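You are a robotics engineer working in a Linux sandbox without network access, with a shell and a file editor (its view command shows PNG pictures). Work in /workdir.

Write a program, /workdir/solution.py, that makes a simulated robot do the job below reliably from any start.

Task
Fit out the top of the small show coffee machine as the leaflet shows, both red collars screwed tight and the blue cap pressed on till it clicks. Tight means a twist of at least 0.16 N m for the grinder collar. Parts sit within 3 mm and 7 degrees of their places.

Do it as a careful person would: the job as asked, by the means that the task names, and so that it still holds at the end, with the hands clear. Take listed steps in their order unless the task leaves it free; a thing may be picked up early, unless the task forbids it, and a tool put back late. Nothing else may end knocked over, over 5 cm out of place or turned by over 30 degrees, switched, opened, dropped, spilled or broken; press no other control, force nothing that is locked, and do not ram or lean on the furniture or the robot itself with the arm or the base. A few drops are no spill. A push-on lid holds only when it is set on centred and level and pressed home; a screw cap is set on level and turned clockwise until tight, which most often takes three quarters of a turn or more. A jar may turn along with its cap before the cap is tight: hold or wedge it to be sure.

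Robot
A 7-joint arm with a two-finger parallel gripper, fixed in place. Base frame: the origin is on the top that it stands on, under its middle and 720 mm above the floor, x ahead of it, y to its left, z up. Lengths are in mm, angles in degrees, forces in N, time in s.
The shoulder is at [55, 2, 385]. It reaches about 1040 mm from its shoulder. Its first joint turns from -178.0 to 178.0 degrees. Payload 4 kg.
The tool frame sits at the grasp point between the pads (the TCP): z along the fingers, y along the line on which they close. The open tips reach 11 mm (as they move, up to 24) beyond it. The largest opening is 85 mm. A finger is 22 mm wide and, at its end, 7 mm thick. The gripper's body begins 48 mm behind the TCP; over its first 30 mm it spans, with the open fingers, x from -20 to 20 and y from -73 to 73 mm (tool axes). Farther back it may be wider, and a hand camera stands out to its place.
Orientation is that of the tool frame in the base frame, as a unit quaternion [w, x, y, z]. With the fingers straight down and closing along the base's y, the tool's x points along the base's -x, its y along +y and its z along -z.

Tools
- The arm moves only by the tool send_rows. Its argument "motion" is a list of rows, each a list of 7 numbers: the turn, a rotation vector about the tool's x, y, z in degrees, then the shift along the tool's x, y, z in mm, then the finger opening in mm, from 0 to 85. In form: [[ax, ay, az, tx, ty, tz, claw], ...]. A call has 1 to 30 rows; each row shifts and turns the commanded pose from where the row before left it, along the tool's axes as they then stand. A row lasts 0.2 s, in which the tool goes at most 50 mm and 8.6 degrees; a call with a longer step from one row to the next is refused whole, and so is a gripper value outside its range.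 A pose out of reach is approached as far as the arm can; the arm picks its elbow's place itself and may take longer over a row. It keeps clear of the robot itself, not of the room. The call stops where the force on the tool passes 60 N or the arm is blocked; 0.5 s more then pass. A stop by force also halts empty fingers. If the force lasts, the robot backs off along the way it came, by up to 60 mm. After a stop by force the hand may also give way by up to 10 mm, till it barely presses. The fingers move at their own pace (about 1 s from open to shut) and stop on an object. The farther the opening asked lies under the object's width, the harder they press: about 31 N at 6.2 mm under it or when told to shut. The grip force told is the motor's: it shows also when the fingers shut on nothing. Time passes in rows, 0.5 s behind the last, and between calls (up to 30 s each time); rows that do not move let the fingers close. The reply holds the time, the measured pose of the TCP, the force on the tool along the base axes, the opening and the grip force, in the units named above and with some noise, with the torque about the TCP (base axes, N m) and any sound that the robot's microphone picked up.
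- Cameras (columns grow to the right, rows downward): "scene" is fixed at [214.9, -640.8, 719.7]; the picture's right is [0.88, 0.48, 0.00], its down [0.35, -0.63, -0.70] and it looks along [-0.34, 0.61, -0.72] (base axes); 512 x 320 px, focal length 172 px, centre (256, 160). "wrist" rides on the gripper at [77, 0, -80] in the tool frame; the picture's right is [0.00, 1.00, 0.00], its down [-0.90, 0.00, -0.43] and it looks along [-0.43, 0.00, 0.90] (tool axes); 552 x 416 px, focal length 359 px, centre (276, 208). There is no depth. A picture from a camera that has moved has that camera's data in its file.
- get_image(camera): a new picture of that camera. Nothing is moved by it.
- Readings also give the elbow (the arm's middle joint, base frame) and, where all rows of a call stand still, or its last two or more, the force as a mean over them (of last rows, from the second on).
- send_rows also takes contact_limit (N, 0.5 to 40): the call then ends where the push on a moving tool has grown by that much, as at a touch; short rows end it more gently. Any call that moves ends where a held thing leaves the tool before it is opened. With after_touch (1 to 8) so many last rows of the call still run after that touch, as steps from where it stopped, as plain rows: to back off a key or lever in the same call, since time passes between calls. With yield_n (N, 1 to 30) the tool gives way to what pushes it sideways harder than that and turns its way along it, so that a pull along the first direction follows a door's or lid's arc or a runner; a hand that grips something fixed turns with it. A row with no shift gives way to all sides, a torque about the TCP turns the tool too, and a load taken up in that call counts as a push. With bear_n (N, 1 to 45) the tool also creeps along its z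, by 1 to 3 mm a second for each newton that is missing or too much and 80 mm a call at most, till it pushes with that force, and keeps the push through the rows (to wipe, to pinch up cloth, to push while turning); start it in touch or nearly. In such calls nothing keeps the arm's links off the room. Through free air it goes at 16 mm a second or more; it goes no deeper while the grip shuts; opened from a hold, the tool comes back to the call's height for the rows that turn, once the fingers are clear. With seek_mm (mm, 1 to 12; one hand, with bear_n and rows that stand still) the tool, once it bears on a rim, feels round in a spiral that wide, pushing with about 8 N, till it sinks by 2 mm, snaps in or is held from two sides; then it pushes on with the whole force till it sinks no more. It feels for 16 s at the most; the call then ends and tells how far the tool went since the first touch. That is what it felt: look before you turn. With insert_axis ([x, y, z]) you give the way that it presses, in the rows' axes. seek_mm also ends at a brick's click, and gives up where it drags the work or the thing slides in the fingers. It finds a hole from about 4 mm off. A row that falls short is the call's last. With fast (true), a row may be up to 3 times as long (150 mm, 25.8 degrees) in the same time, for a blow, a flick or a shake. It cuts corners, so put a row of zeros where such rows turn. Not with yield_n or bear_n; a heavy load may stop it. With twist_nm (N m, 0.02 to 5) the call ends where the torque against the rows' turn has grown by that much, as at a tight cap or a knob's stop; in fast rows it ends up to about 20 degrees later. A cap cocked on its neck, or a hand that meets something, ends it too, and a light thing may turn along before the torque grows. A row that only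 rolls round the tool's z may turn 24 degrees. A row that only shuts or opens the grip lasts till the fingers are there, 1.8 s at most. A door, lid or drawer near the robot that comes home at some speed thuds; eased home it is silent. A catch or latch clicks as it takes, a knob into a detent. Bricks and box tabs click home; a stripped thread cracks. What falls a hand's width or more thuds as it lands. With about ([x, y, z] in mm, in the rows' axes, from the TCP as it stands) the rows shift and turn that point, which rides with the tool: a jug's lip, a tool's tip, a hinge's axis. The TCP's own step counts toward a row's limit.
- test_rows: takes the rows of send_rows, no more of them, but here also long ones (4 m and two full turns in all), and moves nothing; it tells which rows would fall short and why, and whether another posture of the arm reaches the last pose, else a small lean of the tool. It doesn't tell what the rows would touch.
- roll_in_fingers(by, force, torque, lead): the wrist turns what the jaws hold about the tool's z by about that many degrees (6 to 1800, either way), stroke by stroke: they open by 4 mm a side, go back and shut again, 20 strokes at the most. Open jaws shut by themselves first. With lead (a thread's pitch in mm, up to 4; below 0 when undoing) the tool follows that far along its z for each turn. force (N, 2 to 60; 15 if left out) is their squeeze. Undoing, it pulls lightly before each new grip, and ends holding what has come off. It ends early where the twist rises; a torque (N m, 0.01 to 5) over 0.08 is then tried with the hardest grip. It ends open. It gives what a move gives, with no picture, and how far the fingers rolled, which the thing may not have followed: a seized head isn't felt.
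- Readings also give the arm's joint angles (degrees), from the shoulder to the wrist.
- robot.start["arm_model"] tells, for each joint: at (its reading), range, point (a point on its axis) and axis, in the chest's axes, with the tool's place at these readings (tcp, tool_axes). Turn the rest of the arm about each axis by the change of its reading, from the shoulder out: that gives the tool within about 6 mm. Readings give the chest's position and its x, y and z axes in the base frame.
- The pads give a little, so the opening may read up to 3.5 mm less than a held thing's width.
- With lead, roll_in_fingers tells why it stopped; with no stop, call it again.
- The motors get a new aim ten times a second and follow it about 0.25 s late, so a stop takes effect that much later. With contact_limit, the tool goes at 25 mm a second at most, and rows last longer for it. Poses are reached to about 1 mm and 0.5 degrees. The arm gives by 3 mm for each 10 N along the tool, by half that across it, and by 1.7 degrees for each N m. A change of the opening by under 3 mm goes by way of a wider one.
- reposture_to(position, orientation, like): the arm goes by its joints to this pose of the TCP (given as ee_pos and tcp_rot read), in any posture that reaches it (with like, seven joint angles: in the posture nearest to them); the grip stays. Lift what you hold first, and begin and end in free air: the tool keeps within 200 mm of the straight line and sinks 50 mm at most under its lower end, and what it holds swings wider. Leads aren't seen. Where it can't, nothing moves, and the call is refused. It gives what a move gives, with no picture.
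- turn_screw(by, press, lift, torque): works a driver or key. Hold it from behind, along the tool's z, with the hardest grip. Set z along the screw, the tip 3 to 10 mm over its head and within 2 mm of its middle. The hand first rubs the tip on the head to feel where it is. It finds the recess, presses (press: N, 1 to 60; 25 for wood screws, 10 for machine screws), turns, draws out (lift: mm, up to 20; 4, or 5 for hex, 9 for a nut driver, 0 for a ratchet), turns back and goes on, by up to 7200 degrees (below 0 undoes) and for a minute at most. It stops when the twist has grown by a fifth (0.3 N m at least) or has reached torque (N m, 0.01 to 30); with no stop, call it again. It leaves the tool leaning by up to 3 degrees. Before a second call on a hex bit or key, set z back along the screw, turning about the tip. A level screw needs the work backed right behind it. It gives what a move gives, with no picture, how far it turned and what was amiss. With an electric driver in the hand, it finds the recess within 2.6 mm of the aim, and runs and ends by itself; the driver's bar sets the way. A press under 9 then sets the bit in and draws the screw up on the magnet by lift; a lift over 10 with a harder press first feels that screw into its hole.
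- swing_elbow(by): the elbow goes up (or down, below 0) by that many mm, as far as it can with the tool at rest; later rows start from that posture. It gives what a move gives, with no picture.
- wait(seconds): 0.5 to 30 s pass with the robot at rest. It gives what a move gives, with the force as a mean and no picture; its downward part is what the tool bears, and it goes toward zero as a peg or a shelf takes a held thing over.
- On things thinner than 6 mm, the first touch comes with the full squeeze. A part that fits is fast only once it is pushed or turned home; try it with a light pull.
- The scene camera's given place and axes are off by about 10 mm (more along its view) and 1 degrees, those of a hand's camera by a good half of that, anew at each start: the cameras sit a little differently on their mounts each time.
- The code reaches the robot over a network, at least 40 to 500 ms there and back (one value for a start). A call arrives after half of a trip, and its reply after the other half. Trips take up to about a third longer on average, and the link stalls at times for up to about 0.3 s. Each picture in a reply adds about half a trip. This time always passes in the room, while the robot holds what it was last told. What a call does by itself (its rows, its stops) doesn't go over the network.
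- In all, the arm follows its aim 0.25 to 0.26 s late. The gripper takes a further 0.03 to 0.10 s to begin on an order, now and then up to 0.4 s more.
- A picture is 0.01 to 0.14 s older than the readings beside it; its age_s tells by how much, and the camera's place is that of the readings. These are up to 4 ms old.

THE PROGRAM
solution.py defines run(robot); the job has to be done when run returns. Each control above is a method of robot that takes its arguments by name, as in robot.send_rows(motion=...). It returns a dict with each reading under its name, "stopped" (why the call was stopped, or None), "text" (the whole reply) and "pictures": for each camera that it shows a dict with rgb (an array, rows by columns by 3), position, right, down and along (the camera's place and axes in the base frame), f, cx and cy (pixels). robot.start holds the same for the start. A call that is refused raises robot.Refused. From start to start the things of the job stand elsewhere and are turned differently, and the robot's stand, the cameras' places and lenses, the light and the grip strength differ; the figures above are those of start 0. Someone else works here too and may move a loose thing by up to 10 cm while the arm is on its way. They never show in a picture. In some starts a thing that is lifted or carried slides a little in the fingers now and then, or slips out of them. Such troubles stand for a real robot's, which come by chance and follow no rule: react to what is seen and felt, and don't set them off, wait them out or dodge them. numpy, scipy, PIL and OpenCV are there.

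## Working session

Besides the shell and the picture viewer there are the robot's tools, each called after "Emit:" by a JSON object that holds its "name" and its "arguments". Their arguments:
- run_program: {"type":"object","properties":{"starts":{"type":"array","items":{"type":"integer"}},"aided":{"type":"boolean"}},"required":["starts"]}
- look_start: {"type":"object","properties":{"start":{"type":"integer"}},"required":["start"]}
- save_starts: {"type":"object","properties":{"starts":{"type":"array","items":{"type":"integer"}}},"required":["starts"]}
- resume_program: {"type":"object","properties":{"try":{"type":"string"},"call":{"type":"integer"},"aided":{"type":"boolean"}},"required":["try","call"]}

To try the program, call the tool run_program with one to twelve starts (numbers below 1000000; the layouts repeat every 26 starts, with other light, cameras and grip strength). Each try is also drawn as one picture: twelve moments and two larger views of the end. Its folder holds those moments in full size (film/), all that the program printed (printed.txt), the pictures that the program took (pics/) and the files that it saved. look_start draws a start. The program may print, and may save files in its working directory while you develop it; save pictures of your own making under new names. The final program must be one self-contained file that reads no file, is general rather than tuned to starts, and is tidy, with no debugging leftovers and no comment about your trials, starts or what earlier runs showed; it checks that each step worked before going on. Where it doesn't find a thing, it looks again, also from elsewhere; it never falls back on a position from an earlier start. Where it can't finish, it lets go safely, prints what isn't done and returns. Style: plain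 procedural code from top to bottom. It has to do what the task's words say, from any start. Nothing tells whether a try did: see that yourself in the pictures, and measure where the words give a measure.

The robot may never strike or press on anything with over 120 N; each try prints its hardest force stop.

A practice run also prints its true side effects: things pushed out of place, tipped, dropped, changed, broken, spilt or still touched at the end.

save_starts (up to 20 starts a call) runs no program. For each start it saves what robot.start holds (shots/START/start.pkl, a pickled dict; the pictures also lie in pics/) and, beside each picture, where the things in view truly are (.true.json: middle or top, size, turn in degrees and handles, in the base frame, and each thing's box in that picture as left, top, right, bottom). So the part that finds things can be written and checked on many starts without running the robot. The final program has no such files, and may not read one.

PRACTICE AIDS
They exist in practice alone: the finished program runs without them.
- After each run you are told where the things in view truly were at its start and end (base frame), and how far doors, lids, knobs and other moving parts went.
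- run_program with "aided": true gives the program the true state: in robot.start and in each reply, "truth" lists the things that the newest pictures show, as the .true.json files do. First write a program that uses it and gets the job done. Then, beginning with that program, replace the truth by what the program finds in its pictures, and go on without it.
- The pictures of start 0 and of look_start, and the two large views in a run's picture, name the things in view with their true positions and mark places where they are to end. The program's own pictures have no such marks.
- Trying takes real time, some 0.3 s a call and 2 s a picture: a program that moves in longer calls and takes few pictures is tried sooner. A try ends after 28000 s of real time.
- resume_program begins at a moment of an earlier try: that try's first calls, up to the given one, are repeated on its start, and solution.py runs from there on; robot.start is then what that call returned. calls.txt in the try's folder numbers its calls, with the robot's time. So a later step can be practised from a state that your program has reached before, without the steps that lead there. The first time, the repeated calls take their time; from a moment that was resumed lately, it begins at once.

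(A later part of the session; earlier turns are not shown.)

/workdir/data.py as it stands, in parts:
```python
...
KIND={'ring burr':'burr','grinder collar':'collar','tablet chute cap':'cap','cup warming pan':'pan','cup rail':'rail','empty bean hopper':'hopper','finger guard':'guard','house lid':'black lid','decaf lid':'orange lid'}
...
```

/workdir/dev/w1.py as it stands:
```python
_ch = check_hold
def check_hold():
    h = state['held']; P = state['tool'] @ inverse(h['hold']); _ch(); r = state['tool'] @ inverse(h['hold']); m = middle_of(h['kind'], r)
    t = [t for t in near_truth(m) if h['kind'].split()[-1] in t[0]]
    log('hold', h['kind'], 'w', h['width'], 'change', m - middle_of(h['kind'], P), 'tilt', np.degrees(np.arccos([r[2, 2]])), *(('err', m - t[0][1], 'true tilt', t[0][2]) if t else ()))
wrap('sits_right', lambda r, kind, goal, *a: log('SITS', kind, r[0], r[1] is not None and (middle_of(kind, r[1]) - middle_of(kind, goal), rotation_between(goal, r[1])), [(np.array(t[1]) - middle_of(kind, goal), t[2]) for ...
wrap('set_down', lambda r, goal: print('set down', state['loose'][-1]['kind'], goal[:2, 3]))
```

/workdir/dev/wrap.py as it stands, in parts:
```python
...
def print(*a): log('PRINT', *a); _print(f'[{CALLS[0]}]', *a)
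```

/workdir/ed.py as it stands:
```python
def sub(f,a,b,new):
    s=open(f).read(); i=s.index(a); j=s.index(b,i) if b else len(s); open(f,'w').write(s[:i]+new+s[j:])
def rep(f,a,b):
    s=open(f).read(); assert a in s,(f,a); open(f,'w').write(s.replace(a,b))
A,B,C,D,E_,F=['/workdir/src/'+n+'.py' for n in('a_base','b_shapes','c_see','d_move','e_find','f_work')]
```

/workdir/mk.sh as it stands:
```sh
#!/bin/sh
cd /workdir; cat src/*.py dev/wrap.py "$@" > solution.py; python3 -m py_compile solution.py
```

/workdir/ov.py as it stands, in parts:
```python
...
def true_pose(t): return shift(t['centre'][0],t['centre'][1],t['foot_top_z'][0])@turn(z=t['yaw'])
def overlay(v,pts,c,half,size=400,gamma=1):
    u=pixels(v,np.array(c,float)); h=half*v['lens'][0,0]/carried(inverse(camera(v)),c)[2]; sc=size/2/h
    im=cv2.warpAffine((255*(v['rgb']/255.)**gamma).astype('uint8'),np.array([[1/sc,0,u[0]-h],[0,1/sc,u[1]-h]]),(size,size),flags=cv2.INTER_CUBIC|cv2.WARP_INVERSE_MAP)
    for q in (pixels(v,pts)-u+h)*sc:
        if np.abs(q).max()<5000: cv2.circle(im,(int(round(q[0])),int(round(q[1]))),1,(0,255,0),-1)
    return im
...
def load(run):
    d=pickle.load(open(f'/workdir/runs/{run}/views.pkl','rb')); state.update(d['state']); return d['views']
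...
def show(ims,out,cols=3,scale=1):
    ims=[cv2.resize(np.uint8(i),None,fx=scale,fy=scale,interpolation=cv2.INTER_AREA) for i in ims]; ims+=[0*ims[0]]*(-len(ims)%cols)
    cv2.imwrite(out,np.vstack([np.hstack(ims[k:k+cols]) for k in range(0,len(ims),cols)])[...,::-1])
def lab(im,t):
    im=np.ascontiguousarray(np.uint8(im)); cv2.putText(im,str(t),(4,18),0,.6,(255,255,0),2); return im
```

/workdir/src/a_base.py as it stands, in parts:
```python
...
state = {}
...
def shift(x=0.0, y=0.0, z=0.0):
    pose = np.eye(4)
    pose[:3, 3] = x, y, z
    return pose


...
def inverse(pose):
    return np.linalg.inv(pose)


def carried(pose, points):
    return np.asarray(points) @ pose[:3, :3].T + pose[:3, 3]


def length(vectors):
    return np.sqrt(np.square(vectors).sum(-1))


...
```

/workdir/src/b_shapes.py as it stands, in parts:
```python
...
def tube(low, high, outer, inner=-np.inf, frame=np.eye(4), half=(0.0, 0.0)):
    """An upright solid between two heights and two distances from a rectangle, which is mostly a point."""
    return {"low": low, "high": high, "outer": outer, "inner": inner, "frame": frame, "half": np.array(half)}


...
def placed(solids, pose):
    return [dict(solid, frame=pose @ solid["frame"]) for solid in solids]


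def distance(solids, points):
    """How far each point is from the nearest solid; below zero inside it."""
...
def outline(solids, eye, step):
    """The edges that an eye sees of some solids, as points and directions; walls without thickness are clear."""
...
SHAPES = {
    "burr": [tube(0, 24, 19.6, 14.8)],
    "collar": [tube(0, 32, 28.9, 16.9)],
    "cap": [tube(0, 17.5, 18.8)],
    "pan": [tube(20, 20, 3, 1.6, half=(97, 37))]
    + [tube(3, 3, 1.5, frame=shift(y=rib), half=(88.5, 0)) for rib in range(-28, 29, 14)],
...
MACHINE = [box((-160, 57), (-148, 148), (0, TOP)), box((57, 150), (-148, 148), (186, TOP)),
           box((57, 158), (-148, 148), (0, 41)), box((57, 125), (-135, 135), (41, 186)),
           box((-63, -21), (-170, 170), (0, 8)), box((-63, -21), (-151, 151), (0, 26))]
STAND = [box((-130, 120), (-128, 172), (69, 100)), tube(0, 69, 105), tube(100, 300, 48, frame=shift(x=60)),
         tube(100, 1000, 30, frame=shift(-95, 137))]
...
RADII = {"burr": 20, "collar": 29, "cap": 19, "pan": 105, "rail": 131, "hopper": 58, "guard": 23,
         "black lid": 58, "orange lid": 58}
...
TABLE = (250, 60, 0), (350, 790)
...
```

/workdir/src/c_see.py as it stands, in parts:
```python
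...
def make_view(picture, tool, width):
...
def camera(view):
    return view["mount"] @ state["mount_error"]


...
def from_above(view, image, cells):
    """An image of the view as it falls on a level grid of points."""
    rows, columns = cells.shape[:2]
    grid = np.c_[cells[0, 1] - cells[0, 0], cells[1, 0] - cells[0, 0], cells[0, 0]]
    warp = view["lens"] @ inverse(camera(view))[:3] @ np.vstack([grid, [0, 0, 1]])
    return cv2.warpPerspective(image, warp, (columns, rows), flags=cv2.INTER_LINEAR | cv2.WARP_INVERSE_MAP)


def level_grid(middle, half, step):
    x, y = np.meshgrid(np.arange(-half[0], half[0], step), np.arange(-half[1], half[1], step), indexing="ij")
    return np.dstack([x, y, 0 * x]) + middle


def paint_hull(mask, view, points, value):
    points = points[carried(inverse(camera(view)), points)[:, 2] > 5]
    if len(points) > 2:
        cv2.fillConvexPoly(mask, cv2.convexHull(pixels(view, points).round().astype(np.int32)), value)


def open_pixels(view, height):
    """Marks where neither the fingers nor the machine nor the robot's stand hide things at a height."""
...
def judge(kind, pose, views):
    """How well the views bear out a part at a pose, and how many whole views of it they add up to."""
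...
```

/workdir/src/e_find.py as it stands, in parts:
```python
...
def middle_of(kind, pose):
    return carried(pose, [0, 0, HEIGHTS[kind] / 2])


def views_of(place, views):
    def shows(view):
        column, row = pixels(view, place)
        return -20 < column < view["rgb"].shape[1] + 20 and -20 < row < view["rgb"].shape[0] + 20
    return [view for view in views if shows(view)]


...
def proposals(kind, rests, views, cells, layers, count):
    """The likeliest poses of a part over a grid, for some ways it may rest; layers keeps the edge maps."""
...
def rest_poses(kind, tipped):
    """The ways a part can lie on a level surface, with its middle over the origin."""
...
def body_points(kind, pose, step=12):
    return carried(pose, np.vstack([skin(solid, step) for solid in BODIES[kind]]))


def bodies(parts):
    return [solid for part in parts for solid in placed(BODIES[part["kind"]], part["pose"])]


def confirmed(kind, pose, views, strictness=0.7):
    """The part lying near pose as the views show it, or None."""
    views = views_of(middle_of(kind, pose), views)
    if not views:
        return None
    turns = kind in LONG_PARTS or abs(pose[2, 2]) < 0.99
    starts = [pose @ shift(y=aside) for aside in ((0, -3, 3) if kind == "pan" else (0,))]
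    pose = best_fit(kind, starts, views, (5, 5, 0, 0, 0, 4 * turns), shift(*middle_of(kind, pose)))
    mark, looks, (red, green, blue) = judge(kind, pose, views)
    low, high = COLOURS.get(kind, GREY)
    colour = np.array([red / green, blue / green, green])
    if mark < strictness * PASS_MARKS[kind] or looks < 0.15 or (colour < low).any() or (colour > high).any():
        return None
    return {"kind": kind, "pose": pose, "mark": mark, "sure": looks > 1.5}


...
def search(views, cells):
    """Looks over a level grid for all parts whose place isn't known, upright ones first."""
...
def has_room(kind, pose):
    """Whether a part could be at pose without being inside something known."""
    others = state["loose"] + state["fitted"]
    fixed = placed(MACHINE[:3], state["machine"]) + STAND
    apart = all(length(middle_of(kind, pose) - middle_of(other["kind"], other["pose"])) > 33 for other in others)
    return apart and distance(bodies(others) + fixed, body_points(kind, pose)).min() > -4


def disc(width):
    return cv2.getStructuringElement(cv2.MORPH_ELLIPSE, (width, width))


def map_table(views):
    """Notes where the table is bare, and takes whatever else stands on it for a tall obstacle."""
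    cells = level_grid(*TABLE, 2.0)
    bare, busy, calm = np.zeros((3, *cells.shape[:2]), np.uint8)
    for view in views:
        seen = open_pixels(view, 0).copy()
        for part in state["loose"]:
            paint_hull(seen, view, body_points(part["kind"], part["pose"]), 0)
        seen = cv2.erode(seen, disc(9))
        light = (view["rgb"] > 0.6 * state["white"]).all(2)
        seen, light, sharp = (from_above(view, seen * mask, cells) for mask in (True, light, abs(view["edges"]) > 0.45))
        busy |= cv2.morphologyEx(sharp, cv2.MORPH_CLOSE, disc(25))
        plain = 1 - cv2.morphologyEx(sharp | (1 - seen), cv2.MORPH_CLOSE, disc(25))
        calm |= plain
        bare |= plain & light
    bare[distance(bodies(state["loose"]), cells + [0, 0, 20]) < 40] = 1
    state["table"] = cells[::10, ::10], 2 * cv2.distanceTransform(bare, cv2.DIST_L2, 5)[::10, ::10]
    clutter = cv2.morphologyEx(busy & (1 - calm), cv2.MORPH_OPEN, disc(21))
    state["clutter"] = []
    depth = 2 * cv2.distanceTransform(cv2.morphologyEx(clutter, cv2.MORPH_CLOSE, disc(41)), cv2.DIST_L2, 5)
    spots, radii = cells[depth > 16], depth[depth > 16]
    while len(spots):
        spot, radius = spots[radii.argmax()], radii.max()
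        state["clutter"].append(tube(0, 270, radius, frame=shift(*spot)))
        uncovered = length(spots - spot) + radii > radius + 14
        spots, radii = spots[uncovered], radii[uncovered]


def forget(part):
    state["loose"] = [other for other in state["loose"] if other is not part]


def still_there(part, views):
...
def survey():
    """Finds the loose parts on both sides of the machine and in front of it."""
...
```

```bash
cd /workdir && export OMP_NUM_THREADS=1 OPENBLAS_NUM_THREADS=1 && cat data.py && ls runs | tr '\n' ' ' && python3 -c "
import pickle
lay=pickle.load(open('layouts.pkl','rb'))
for s in (3,13,14,24):
    print(s)
    for t in lay[s][1]: print('  ',t['name'],t['centre'],t['size'],t.get('yaw'),t.get('tilt'))
"
```

```text
import pickle,glob,json,numpy as np
KIND={'ring burr':'burr','grinder collar':'collar','tablet chute cap':'cap','cup warming pan':'pan','cup rail':'rail','empty bean hopper':'hopper','finger guard':'guard','house lid':'black lid','decaf lid':'orange lid'}
def survey(s): return pickle.load(open(f'runs/{"008" if s<9 else "013" if s<18 else "014"}_start{s}/shots.pkl','rb'))
def layout(s):
    T={}
    for x in survey(s):
        for t in x['truth'] or []: T[(t['name'],tuple(t['centre']))]=t
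    for t in json.load(open(f'shots/{s}/pics/000_scene.true.json'))['things']: T[(t['name'],tuple(t['centre']))]=t
    return list(T.values())
if __name__=='__main__':
    cal=pickle.load(open('cal.pkl','rb')); out={}
    for s in range(26):
        L=layout(s); ym=round(cal[s][1][1,3]/50)*50; out[s]=(ym,L)
        near=[]
        for t in L:
            if t['name'] in KIND:
                x,y=t['centre'][0]-327,t['centre'][1]-ym; d=np.hypot(max(x-158,-160-x,0),max(abs(y)-145,0))
                if d<60+(30 if 'hopper' in t['name'] or 'pan' in t['name'] else 0): near.append((KIND[t['name']],int(x),int(y),int(d)))
        print(s,ym,sum(t['name'] in KIND for t in L),near,[(t['name'][:6],*map(int,t['centre'][:2]),int(t['yaw'])) for t in L if t['name'] not in KIND])
    print([t for t in L if t['name'] not in KIND])
    pickle.dump(out,open('layouts.pkl','wb'))
002_start1 004_start0 005_start0 006_start52 007_start0 008_start0 008_start1 008_start2 008_start3 008_start4 008_start5 008_start6 008_start7 008_start8 009_start0 010_start0 011_start0 012_start0 013_start10 013_start11 013_start12 013_start13 013_start14 013_start15 013_start16 013_start17 013_start9 014_start18 014_start19 014_start20 014_start21 014_start22 014_start23 014_start24 014_start25 015_start0 016_start1 016_start2 016_start4 016_start6 016_start7 016_start8 017_start0 018_start1 018_start10 018_start2 018_start5 018_start6 018_start7 018_start8 018_start9 019_start12 019_start20 019_start24 019_start5 3
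   cup warming pan [479.0, -277.0, 10.0] [200.0, 80.0, 20.0] 87.0 0
   cup rail [439.0, 516.0, 29.0] [262.0, 26.0, 58.0] 118.0 0
   ring burr [145.0, -130.0, 12.0] [40.0, 39.0, 24.0] 175.0 0
   empty bean hopper [259.0, -328.0, 43.0] [116.0, 113.0, 86.0] -3.0 0
   finger guard [385.0, -241.0, 28.0] [46.0, 46.0, 56.0] -18.0 0
   house lid [271.0, -585.0, 15.0] [117.0, 117.0, 30.0] -101.0 0
   ring burr [385.0, 267.0, 12.0] [40.0, 39.0, 24.0] -8.0 0
   empty bean hopper [198.0, 223.0, 43.0] [116.0, 113.0, 86.0] -142.0 0
   decaf lid [151.0, 517.0, 15.0] [117.0, 117.0, 30.0] -95.0 0
   tablet chute cap [303.0, -433.0, 10.0] [38.0, 38.0, 19.0] -128.0 0
   grinder collar [443.0, -485.0, 16.0] [58.0, 58.0, 32.0] -16.0 0
   grinder collar [298.0, 377.0, 16.0] [58.0, 58.0, 32.0] 79.0 0
   finger guard [488.0, 197.0, 28.0] [46.0, 46.0, 56.0] 148.0 0
   coffee bag [-68.0, 400.0, 108.0] [125.0, 62.0, 215.0] 82.0 0
   coffee bag [-38.0, 559.0, 108.0] [125.0, 62.0, 215.0] 73.0 0
13
   cup warming pan [490.0, -216.0, 10.0] [200.0, 80.0, 20.0] 90.0 0
   cup rail [476.0, 340.0, 29.0] [262.0, 26.0, 58.0] 73.0 0
   ring burr [371.0, -196.0, 12.0] [40.0, 39.0, 24.0] -125.0 0
   empty bean hopper [234.0, -240.0, 43.0] [116.0, 113.0, 86.0] -94.0 0
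   finger guard [363.0, -305.0, 28.0] [46.0, 46.0, 56.0] 29.0 0
   house lid [252.0, -447.0, 15.0] [117.0, 117.0, 30.0] 37.0 0
   ring burr [413.0, 536.0, 12.0] [40.0, 39.0, 24.0] -47.0 0
   empty bean hopper [39.0, 295.0, 38.0] [116.0, 113.0, 86.0] 18.0 53
   finger guard [296.0, 241.0, 28.0] [46.0, 46.0, 56.0] 17.0 0
   decaf lid [218.0, 423.0, 15.0] [117.0, 117.0, 30.0] 168.0 0
   tablet chute cap [421.0, -400.0, 10.0] [38.0, 38.0, 19.0] -30.0 0
   grinder collar [485.0, -510.0, 16.0] [58.0, 58.0, 32.0] -137.0 0
   grinder collar [377.0, 354.0, 16.0] [58.0, 58.0, 32.0] -7.0 0
   coffee bag [-68.0, 450.0, 108.0] [125.0, 62.0, 215.0] 82.0 0
   coffee bag [-38.0, 609.0, 108.0] [125.0, 62.0, 215.0] 73.0 0
   leaflet [-7.0, -456.0, 133.0] [420.0, 193.0, 265.0] 110.0 0
14
   cup warming pan [489.0, -246.0, 10.0] [200.0, 80.0, 20.0] 93.0 0
   cup rail [436.0, 462.0, 29.0] [262.0, 26.0, 58.0] -92.0 0
   empty bean hopper [257.0, -205.0, 43.0] [116.0, 113.0, 86.0] 77.0 0
   finger guard [466.0, -419.0, 28.0] [46.0, 46.0, 56.0] -98.0 0
   house lid [296.0, -438.0, 15.0] [117.0, 117.0, 30.0] 73.0 0
   ring burr [308.0, 346.0, 12.0] [40.0, 39.0, 24.0] -61.0 0
   empty bean hopper [91.0, 293.0, 43.0] [116.0, 113.0, 86.0] -157.0 0
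   finger guard [357.0, 512.0, 28.0] [46.0, 46.0, 56.0] 145.0 0
   decaf lid [223.0, 526.0, 15.0] [117.0, 117.0, 30.0] -111.0 0
   grinder collar [384.0, -300.0, 16.0] [58.0, 58.0, 32.0] 108.0 0
   grinder collar [446.0, 260.0, 16.0] [58.0, 58.0, 32.0] 156.0 0
   coffee bag [-68.0, 450.0, 108.0] [125.0, 62.0, 215.0] 82.0 0
   coffee bag [-38.0, 609.0, 108.0] [125.0, 62.0, 215.0] 73.0 0
   ring burr [506.0, 55.0, 12.0] [40.0, 39.0, 24.0] -51.0 0
   tablet chute cap [393.0, -160.0, 10.0] [38.0, 38.0, 19.0] -100.0 0
   leaflet [-7.0, -456.0, 133.0] [420.0, 193.0, 265.0] 110.0 0
24
   cup warming pan [472.0, -109.0, 10.0] [200.0, 80.0, 20.0] 84.0 0
   cup rail [461.0, 407.0, 29.0] [262.0, 26.0, 58.0] -127.0 0
   ring burr [450.0, -285.0, 12.0] [40.0, 39.0, 24.0] 14.0 0
   empty bean hopper [296.0, -136.0, 43.0] [116.0, 113.0, 86.0] 88.0 0
   finger guard [347.0, -25.0, 28.0] [46.0, 46.0, 56.0] -28.0 0
   house lid [252.0, -437.0, 15.0] [117.0, 117.0, 30.0] 65.0 0
   ring burr [333.0, 465.0, 12.0] [40.0, 39.0, 24.0] 178.0 0
   empty bean hopper [86.0, 290.0, 43.0] [116.0, 113.0, 86.0] -46.0 0
   finger guard [208.0, 390.0, 28.0] [46.0, 46.0, 56.0] -94.0 0
   decaf lid [178.0, 525.0, 15.0] [117.0, 117.0, 30.0] -160.0 0
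   tablet chute cap [373.0, -278.0, 10.0] [38.0, 38.0, 19.0] -91.0 0
   grinder collar [250.0, -305.0, 16.0] [58.0, 58.0, 32.0] 59.0 0
   grinder collar [370.0, 592.0, 16.0] [58.0, 58.0, 32.0] -175.0 0
   coffee bag [-68.0, 550.0, 108.0] [125.0, 62.0, 215.0] 82.0 0
   coffee bag [-38.0, 709.0, 108.0] [125.0, 62.0, 215.0] 73.0 0
   leaflet [-5.0, -366.0, 133.0] [420.0, 193.0, 265.0] 109.0 0
```

View /workdir/pics/a.png

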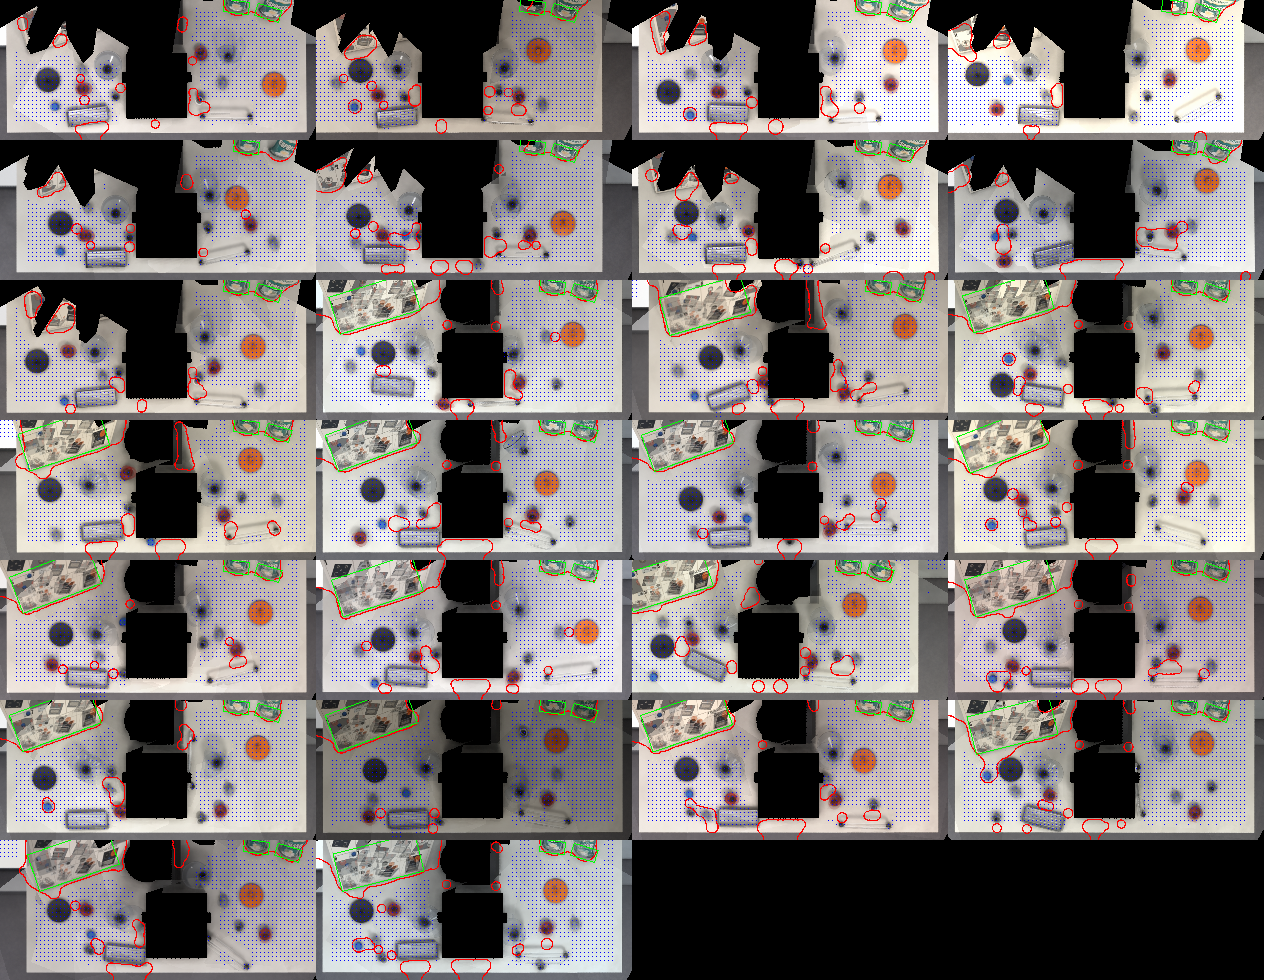

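```bash
cd /workdir && export OMP_NUM_THREADS=1 OPENBLAS_NUM_THREADS=1 && cat > t_map.py <<'EOF'
from ov import *
import os
cal=pickle.load(open('cal.pkl','rb')); lay=pickle.load(open('layouts.pkl','rb'))
def one(s):
    state['mount_error'],state['machine']=cal[s]; t0=time.time(); state.update(loose=[],fitted=[],held=None,clutter=[])
    V=[make_view(x['pic'],x['tool'],x['width']) for x in survey(s) if x['tag']=='survey']
    if s<9: V=V[:-1]
    cells=level_grid(*TABLE,2.)
    f=f'/tmp/loose{s}.pkl'
    if os.path.exists(f): state['loose'],state['white']=pickle.load(open(f,'rb'))
    else:
        px=np.vstack([from_above(v,v['rgb'],cells)[80:280:3,::3][from_above(v,open_pixels(v,0),cells)[80:280:3,::3]>0] for v in V]); state['white']=np.median(px,0)
        search(V,cells); pickle.dump((state['loose'],state['white']),open(f,'wb'))
    state['loose']=[p for p in state['loose'] if min(length(middle_of(p['kind'],p['pose'])-t['centre']) for t in lay[s][1])<30]
    map_table(V)
    c=level_grid(*TABLE,4.); tot=0; n=1e-6
    for v in V: m=from_above(v,open_pixels(v,0),c)[...,None].astype('f4'); tot=tot+m*from_above(v,v['rgb'],c); n=n+m
    im=np.uint8(tot/n).copy(); im[abs(distance(state['clutter'],c+[0,0,100]))<3]=(255,0,0)
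    for t in lay[s][1]:
        if t['name'] not in KIND: im[abs(distance([tube(-99,99,0.,frame=true_pose(t),half=np.array(t['size'][:2])/2)],c))<2.5]=(0,255,0)
    im[::5,::5][state['table'][1]>38]=(0,0,255)
    if 'dbg' in state: d=cv2.resize(np.uint8(np.clip(state['dbg'],0,255)),im.shape[1::-1],interpolation=cv2.INTER_AREA); im=np.vstack([im,d if d.ndim==3 else np.dstack([d]*3)])
    return lab(im,s)
if __name__=='__main__':
    from multiprocessing import Pool
    show(Pool(2).map(one,eval(sys.argv[1])),'pics/a.png',4)
EOF
python3 - <<'EOF'
from ed import *
sub(E_,'def map_table','def forget','''def map_table(views):
    """Notes where the table is bare, and takes each patterned thing that stands on it for a tall obstacle."""
    cells = level_grid(*TABLE, 2.0)
    bare, busy, calm = np.zeros((3, *cells.shape[:2]), np.uint8)
    dbg = 0
    for view in views:
        seen = open_pixels(view, 0).copy()
        for part in state["loose"]:
            paint_hull(seen, view, body_points(part["kind"], part["pose"]), 0)
        seen = cv2.erode(seen, disc(9))
        light = (view["rgb"] > 0.6 * state["white"]).all(2)
        seen, light, sharp = (from_above(view, seen * mask, cells) for mask in (True, light, abs(view["edges"]) > 0.45))
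        busy |= cv2.morphologyEx(sharp, cv2.MORPH_CLOSE, disc(25)) & (cv2.blur(sharp * 100, (25, 25)) > 30)
        dbg = np.maximum(dbg, cv2.blur(sharp * 100, (25, 25)))
        plain = 1 - cv2.morphologyEx(sharp | (1 - seen), cv2.MORPH_CLOSE, disc(25))
        calm |= plain
        bare |= plain & light
    state["dbg"] = np.dstack([dbg * 2.55, (dbg > 30) * 255 * (1 - calm), calm * 255])
    bare[distance(bodies(state["loose"]), cells + [0, 0, 20]) < 40] = 1
    state["table"] = cells[::10, ::10], 2 * cv2.distanceTransform(bare, cv2.DIST_L2, 5)[::10, ::10]
    clutter = cv2.morphologyEx(busy & (1 - calm), cv2.MORPH_OPEN, disc(21))
    state["clutter"] = []
    depth = 2 * cv2.distanceTransform(cv2.morphologyEx(clutter, cv2.MORPH_CLOSE, disc(41)), cv2.DIST_L2, 5)
    spots, radii = cells[depth > 16], depth[depth > 16]
    while len(spots):
        spot, radius = spots[radii.argmax()], radii.max()
        state["clutter"].append(tube(0, 270, radius, frame=shift(*spot)))
        uncovered = length(spots - spot) + radii > radius + 14
        spots, radii = spots[uncovered], radii[uncovered]


''')
EOF
time python3 t_map.py "range(10,22)"
```

```text
real	1m29.932s
user	2m41.643s
sys	0m3.452s
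```

View /workdir/pics/a.png

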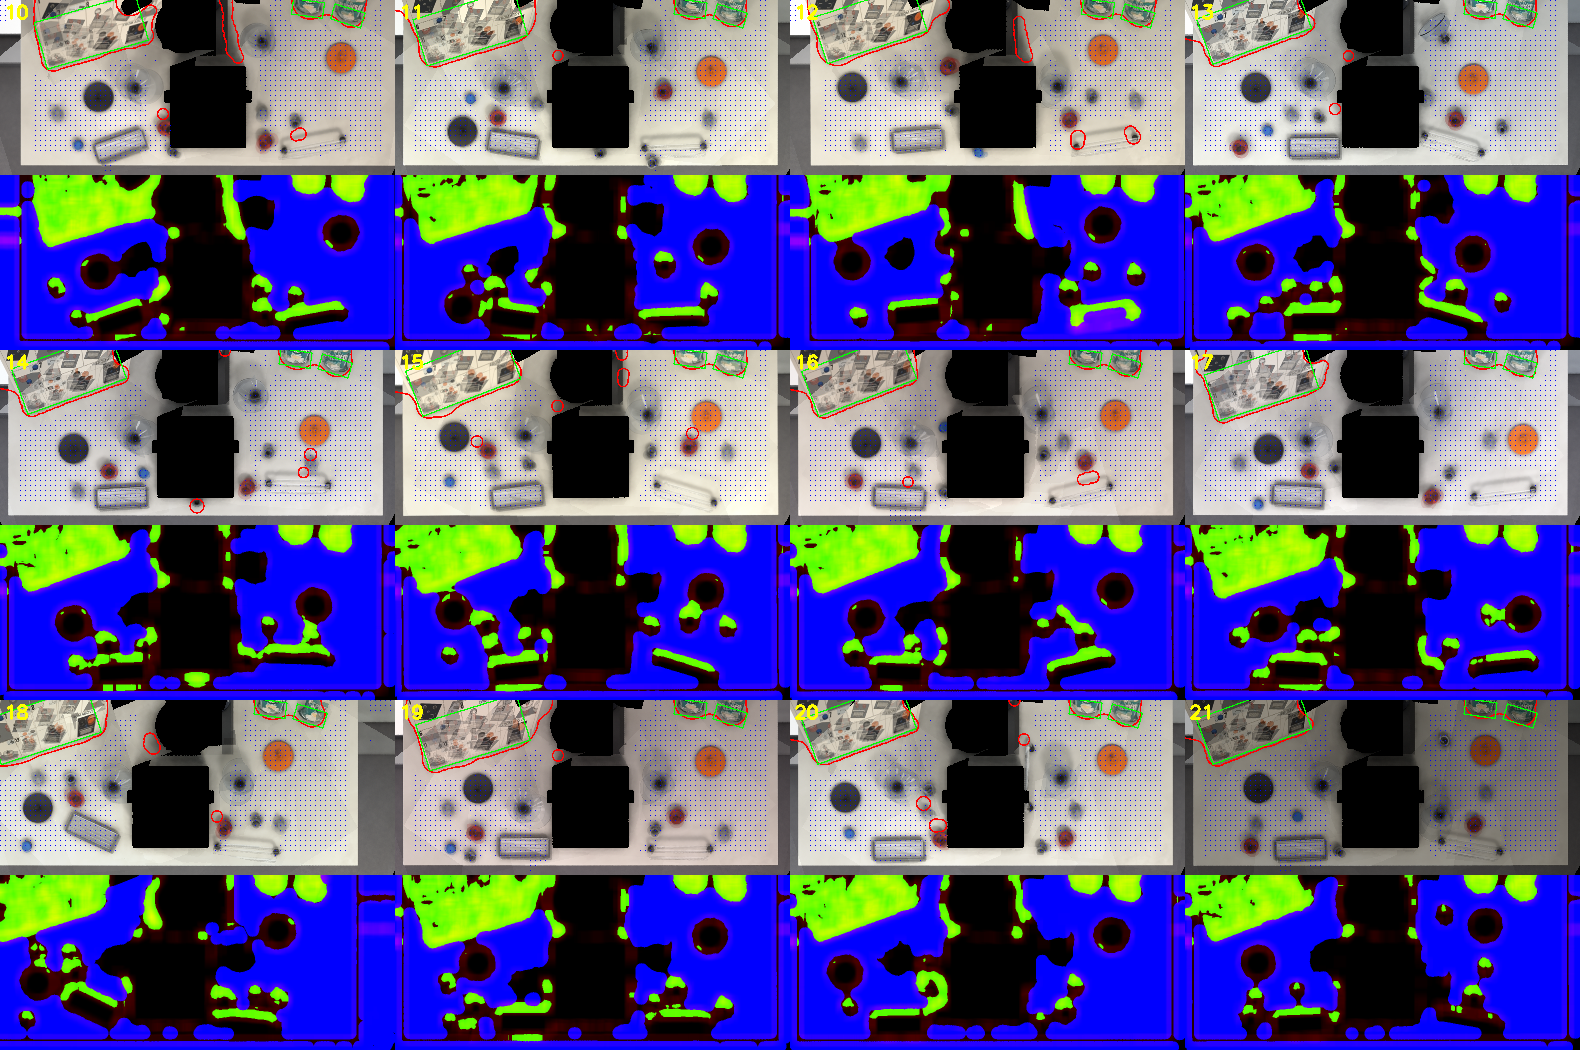

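```bash
cd /workdir && export OMP_NUM_THREADS=1 OPENBLAS_NUM_THREADS=1 && python3 - <<'EOF'
from ed import *
sub(E_,'def map_table','def forget','''def map_table(views):
    """Notes where the table is bare, and takes each large patterned thing on it for a tall obstacle."""
    cells = level_grid(*TABLE, 2.0)
    bare, busy, calm = np.zeros((3, *cells.shape[:2]), np.uint8)
    for view in views:
        seen = open_pixels(view, 0).copy()
        for part in state["loose"]:
            paint_hull(seen, view, body_points(part["kind"], part["pose"]), 0)
        seen = cv2.erode(seen, disc(9))
        light = (view["rgb"] > 0.6 * state["white"]).all(2)
        seen, light, sharp = (from_above(view, seen * mask, cells) for mask in (True, light, abs(view["edges"]) > 0.45))
        busy |= cv2.morphologyEx(sharp, cv2.MORPH_CLOSE, disc(25)) & (cv2.blur(sharp * 100, (25, 25)) > 25)
        plain = 1 - cv2.morphologyEx(sharp | (1 - seen), cv2.MORPH_CLOSE, disc(25))
        calm |= plain
        bare |= plain & light
    bare[distance(bodies(state["loose"]), cells + [0, 0, 20]) < 40] = 1
    calm[distance(placed(MACHINE, state["machine"]) + STAND, cells + [0, 0, 80]) < 40] = 1
    state["table"] = cells[::10, ::10], 2 * cv2.distanceTransform(bare, cv2.DIST_L2, 5)[::10, ::10]
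    clutter = cv2.morphologyEx(busy & (1 - calm) & (1 - bare), cv2.MORPH_OPEN, disc(33))
    depth = 2 * cv2.distanceTransform(cv2.morphologyEx(clutter, cv2.MORPH_CLOSE, disc(41)), cv2.DIST_L2, 5)
    spots, radii = cells[depth > 16], depth[depth > 16]
    state["clutter"] = []
    while len(spots):
        spot, radius = spots[radii.argmax()], radii.max()
        state["clutter"].append(tube(0, 270, radius, frame=shift(*spot)))
        uncovered = length(spots - spot) + radii > radius + 14
        spots, radii = spots[uncovered], radii[uncovered]


''')
EOF
time python3 t_map.py "range(6,26)"
```

```text
real	0m57.020s
user	1m41.832s
sys	0m1.979s
```

View /workdir/pics/a.png

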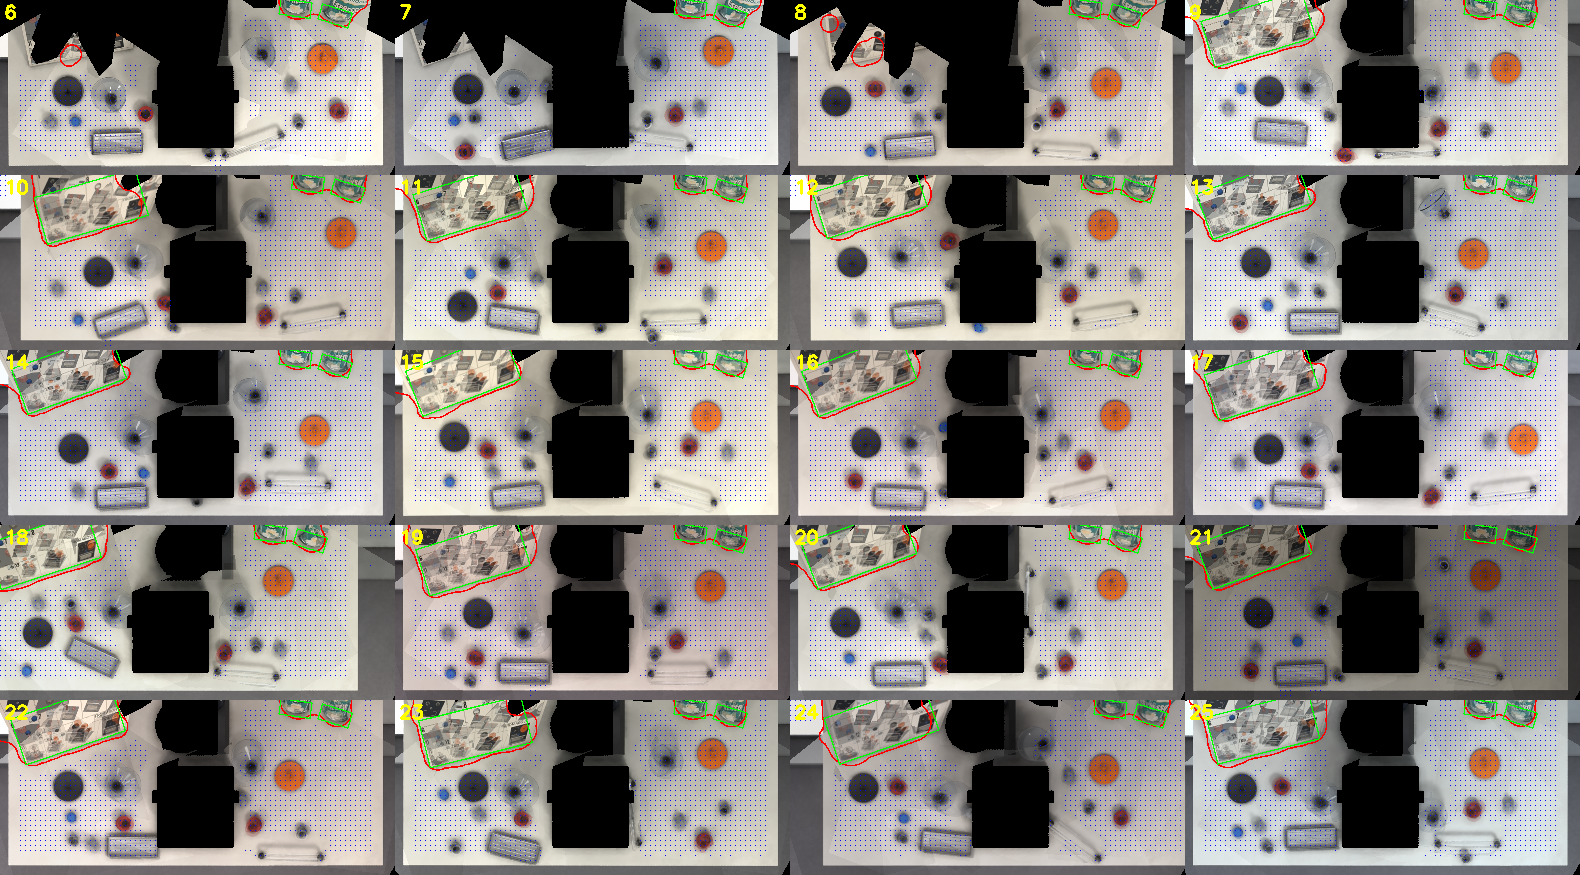

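```bash
cd /workdir && export OMP_NUM_THREADS=1 OPENBLAS_NUM_THREADS=1 && python3 - <<'EOF'
from ed import *
rep(E_,'busy |= cv2.morphologyEx(sharp, cv2.MORPH_CLOSE, disc(25)) & (cv2.blur(sharp * 100, (25, 25)) > 25)','busy |= cv2.blur(100 * sharp, (25, 25)) > 30')
EOF
time python3 t_map.py "range(10,26)"
cat > /tmp/t1.py <<'EOF'
import sys; sys.path.insert(0,'/workdir')
from ov import *
cal=pickle.load(open('cal.pkl','rb')); lay=pickle.load(open('layouts.pkl','rb'))
ims=[]
for s,kind,c in((14,'burr',(506,55)),(24,'guard',(347,-25)),(0,'pan',None)):
    state['mount_error'],state['machine']=cal[s]; state.update(loose=[],fitted=[],held=None,clutter=[])
    V=[make_view(x['pic'],x['tool'],x['width']) for x in survey(s) if x['tag']=='survey']
    if s<9: V=V[:-1]
    cells=level_grid(*TABLE,2.)
    px=np.vstack([from_above(v,v['rgb'],cells)[80:280:3,::3][from_above(v,open_pixels(v,0),cells)[80:280:3,::3]>0] for v in V]); state['white']=np.median(px,0)
    t=[t for t in lay[s][1] if KIND.get(t['name'])==kind and (c is None or t['centre'][0]==c[0])][0]; P=true_pose(t)
    vs=views_of(middle_of(kind,P),V)
    print(s,kind,'room',has_room(kind,P),distance(placed(MACHINE[:3], state["machine"]),body_points(kind,P)).min(),judge(kind,P,vs),[np.round(judge(kind,P,[v])[:2],2) for v in vs],confirmed(kind,P,V,1) is not None)
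    pr=proposals(kind,rest_poses(kind,False),V,cells,{},40); print([(i,(p-P)[:2,3].round()) for i,p in enumerate(pr) if length((p-P)[:2,3])<30],len(pr))
    for v in vs:
        if judge(kind,P,[v])[1]>0: ims.append(overlay(v,carried(P,outline(SHAPES[kind],carried(inverse(P),camera(v)[:3,3]),4)[0]),middle_of(kind,P),RADII[kind]*1.5+20,300))
show(ims,'pics/b.png',5)
EOF
python3 /tmp/t1.py
```

```text
14 burr room True 1.9791658833563588 (np.float64(0.7265835355974797), np.float64(1.6672851175506782), array([0.39, 0.4 , 0.41])) [array([0., 0.]), array([0., 0.]), array([0.68, 0.83]), array([0.77, 0.83]), array([0., 0.]), array([0., 0.])] True
[(6, array([4., 1.]))] 40
24 guard room True 4.783836981481869 (np.float64(0.35409628855666797), np.float64(1.3744709289374026), array([0.6 , 0.63, 0.66])) [array([0., 0.]), array([0.26, 1.  ]), array([0.61, 0.37])] False
[] 40
0 pan room True 94.72672994760303 (np.float64(0.8119590924045788), np.float64(1.3385728418876965), array([0.94, 0.97, 1.01])) [array([0.53, 0.14]), array([0.88, 1.  ]), array([0.65, 0.19])] True
[(0, array([-11.,  -3.]))] 40
real	0m6.843s
user	0m11.202s
sys	0m0.883s
```

View /workdir/pics/a.png

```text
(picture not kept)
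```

View /workdir/pics/b.png

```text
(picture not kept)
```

```bash
cd /workdir && export OMP_NUM_THREADS=1 OPENBLAS_NUM_THREADS=1 && grep -n "busy |=" src/e_find.py && cat > /tmp/t2.py <<'EOF'
import sys; sys.path.insert(0,'/workdir')
from ov import *
cal=pickle.load(open('cal.pkl','rb')); lay=pickle.load(open('layouts.pkl','rb'))
s=21
state['mount_error'],state['machine']=cal[s]; state.update(loose=[],fitted=[],held=None,clutter=[])
V=[make_view(x['pic'],x['tool'],x['width']) for x in survey(s) if x['tag']=='survey']
state['loose'],state['white']=pickle.load(open(f'/tmp/loose{s}.pkl','rb')); print(state['white'])
map_table(V); print([(c['frame'][:2,3].round(),round(c['outer'])) for c in state['clutter']])
show([V[1]['rgb'],np.dstack([255*(abs(V[1]['edges'])>.45)]*3),V[0]['rgb'],np.dstack([255*(abs(V[0]['edges'])>.45)]*3)],'pics/b.png',2)
EOF
python3 /tmp/t2.py
```

```text
200:        busy |= cv2.blur(100 * sharp, (25, 25)) > 30
[118.92 114.11 105.38]
[(array([-100., -506.]), 205), (array([-100., -486.]), 199), (array([ -64., -516.]), 182), (array([ -80., -448.]), 170), (array([-100., -584.]), 141), (array([   2., -536.]), 127), (array([ -48., -394.]), 123), (array([-100., -638.]), 101), (array([  44., -556.]), 96), (array([ -28., -348.]), 87), (array([-100., -674.]), 80), (array([-100.,  598.]), 75), (array([-100., -694.]), 75), (array([-100.,  458.]), 72), (array([-100., -712.]), 71), (array([  80., -576.]), 70), (array([-100., -730.]), 68), (array([ -16., -314.]), 65), (array([-74., 608.]), 62), (array([-100.,  484.]), 61), (array([-100.,  568.]), 60), (array([-100.,  504.]), 56), (array([-100.,  550.]), 56), (array([ 104., -594.]), 54), (array([-100.,  522.]), 53), (array([-52., 618.]), 53), (array([  -8., -288.]), 52), (array([  -6., -256.]), 34)]
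```

View /workdir/pics/b.png

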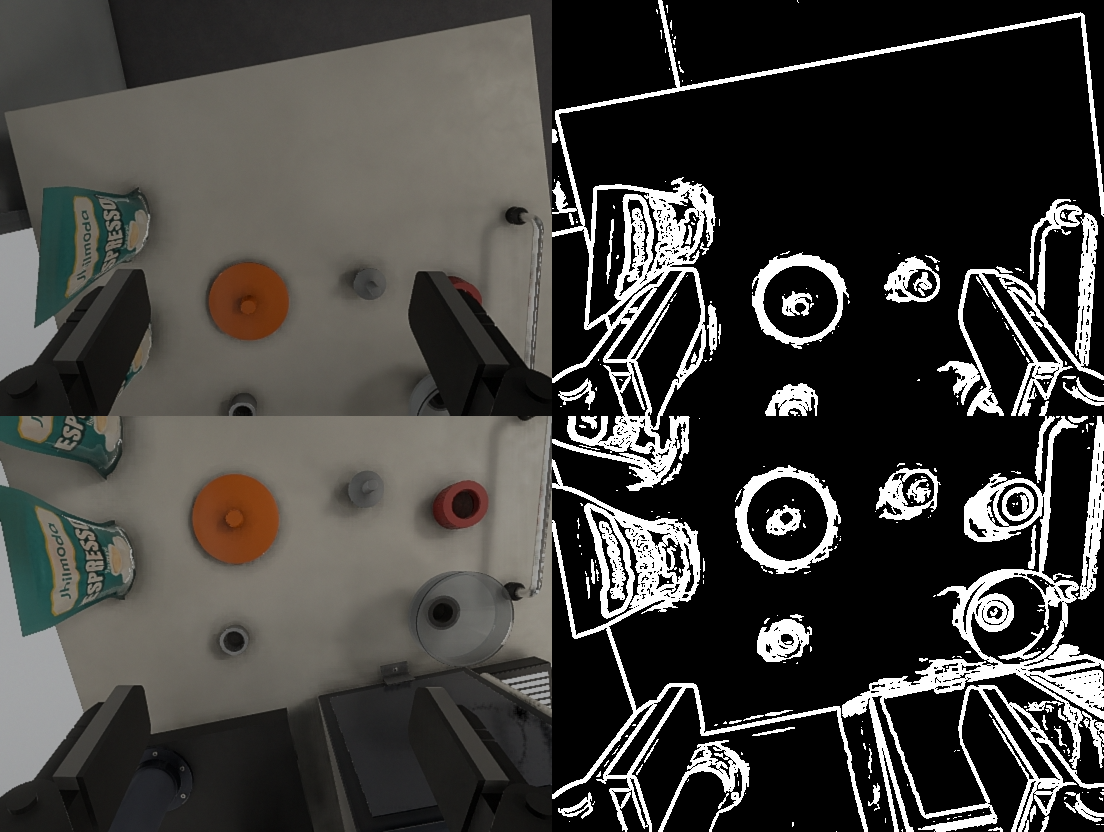

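```bash
cd /workdir && python3 - <<'EOF'
from ed import *
rep(E_,'((0, -3, 3) if kind == "pan" else (0,))','((0, -3, 3, -13, 13) if kind == "pan" else (0,))')
EOF
./mk.sh dev/w1.py
```

```text
(no output)
```

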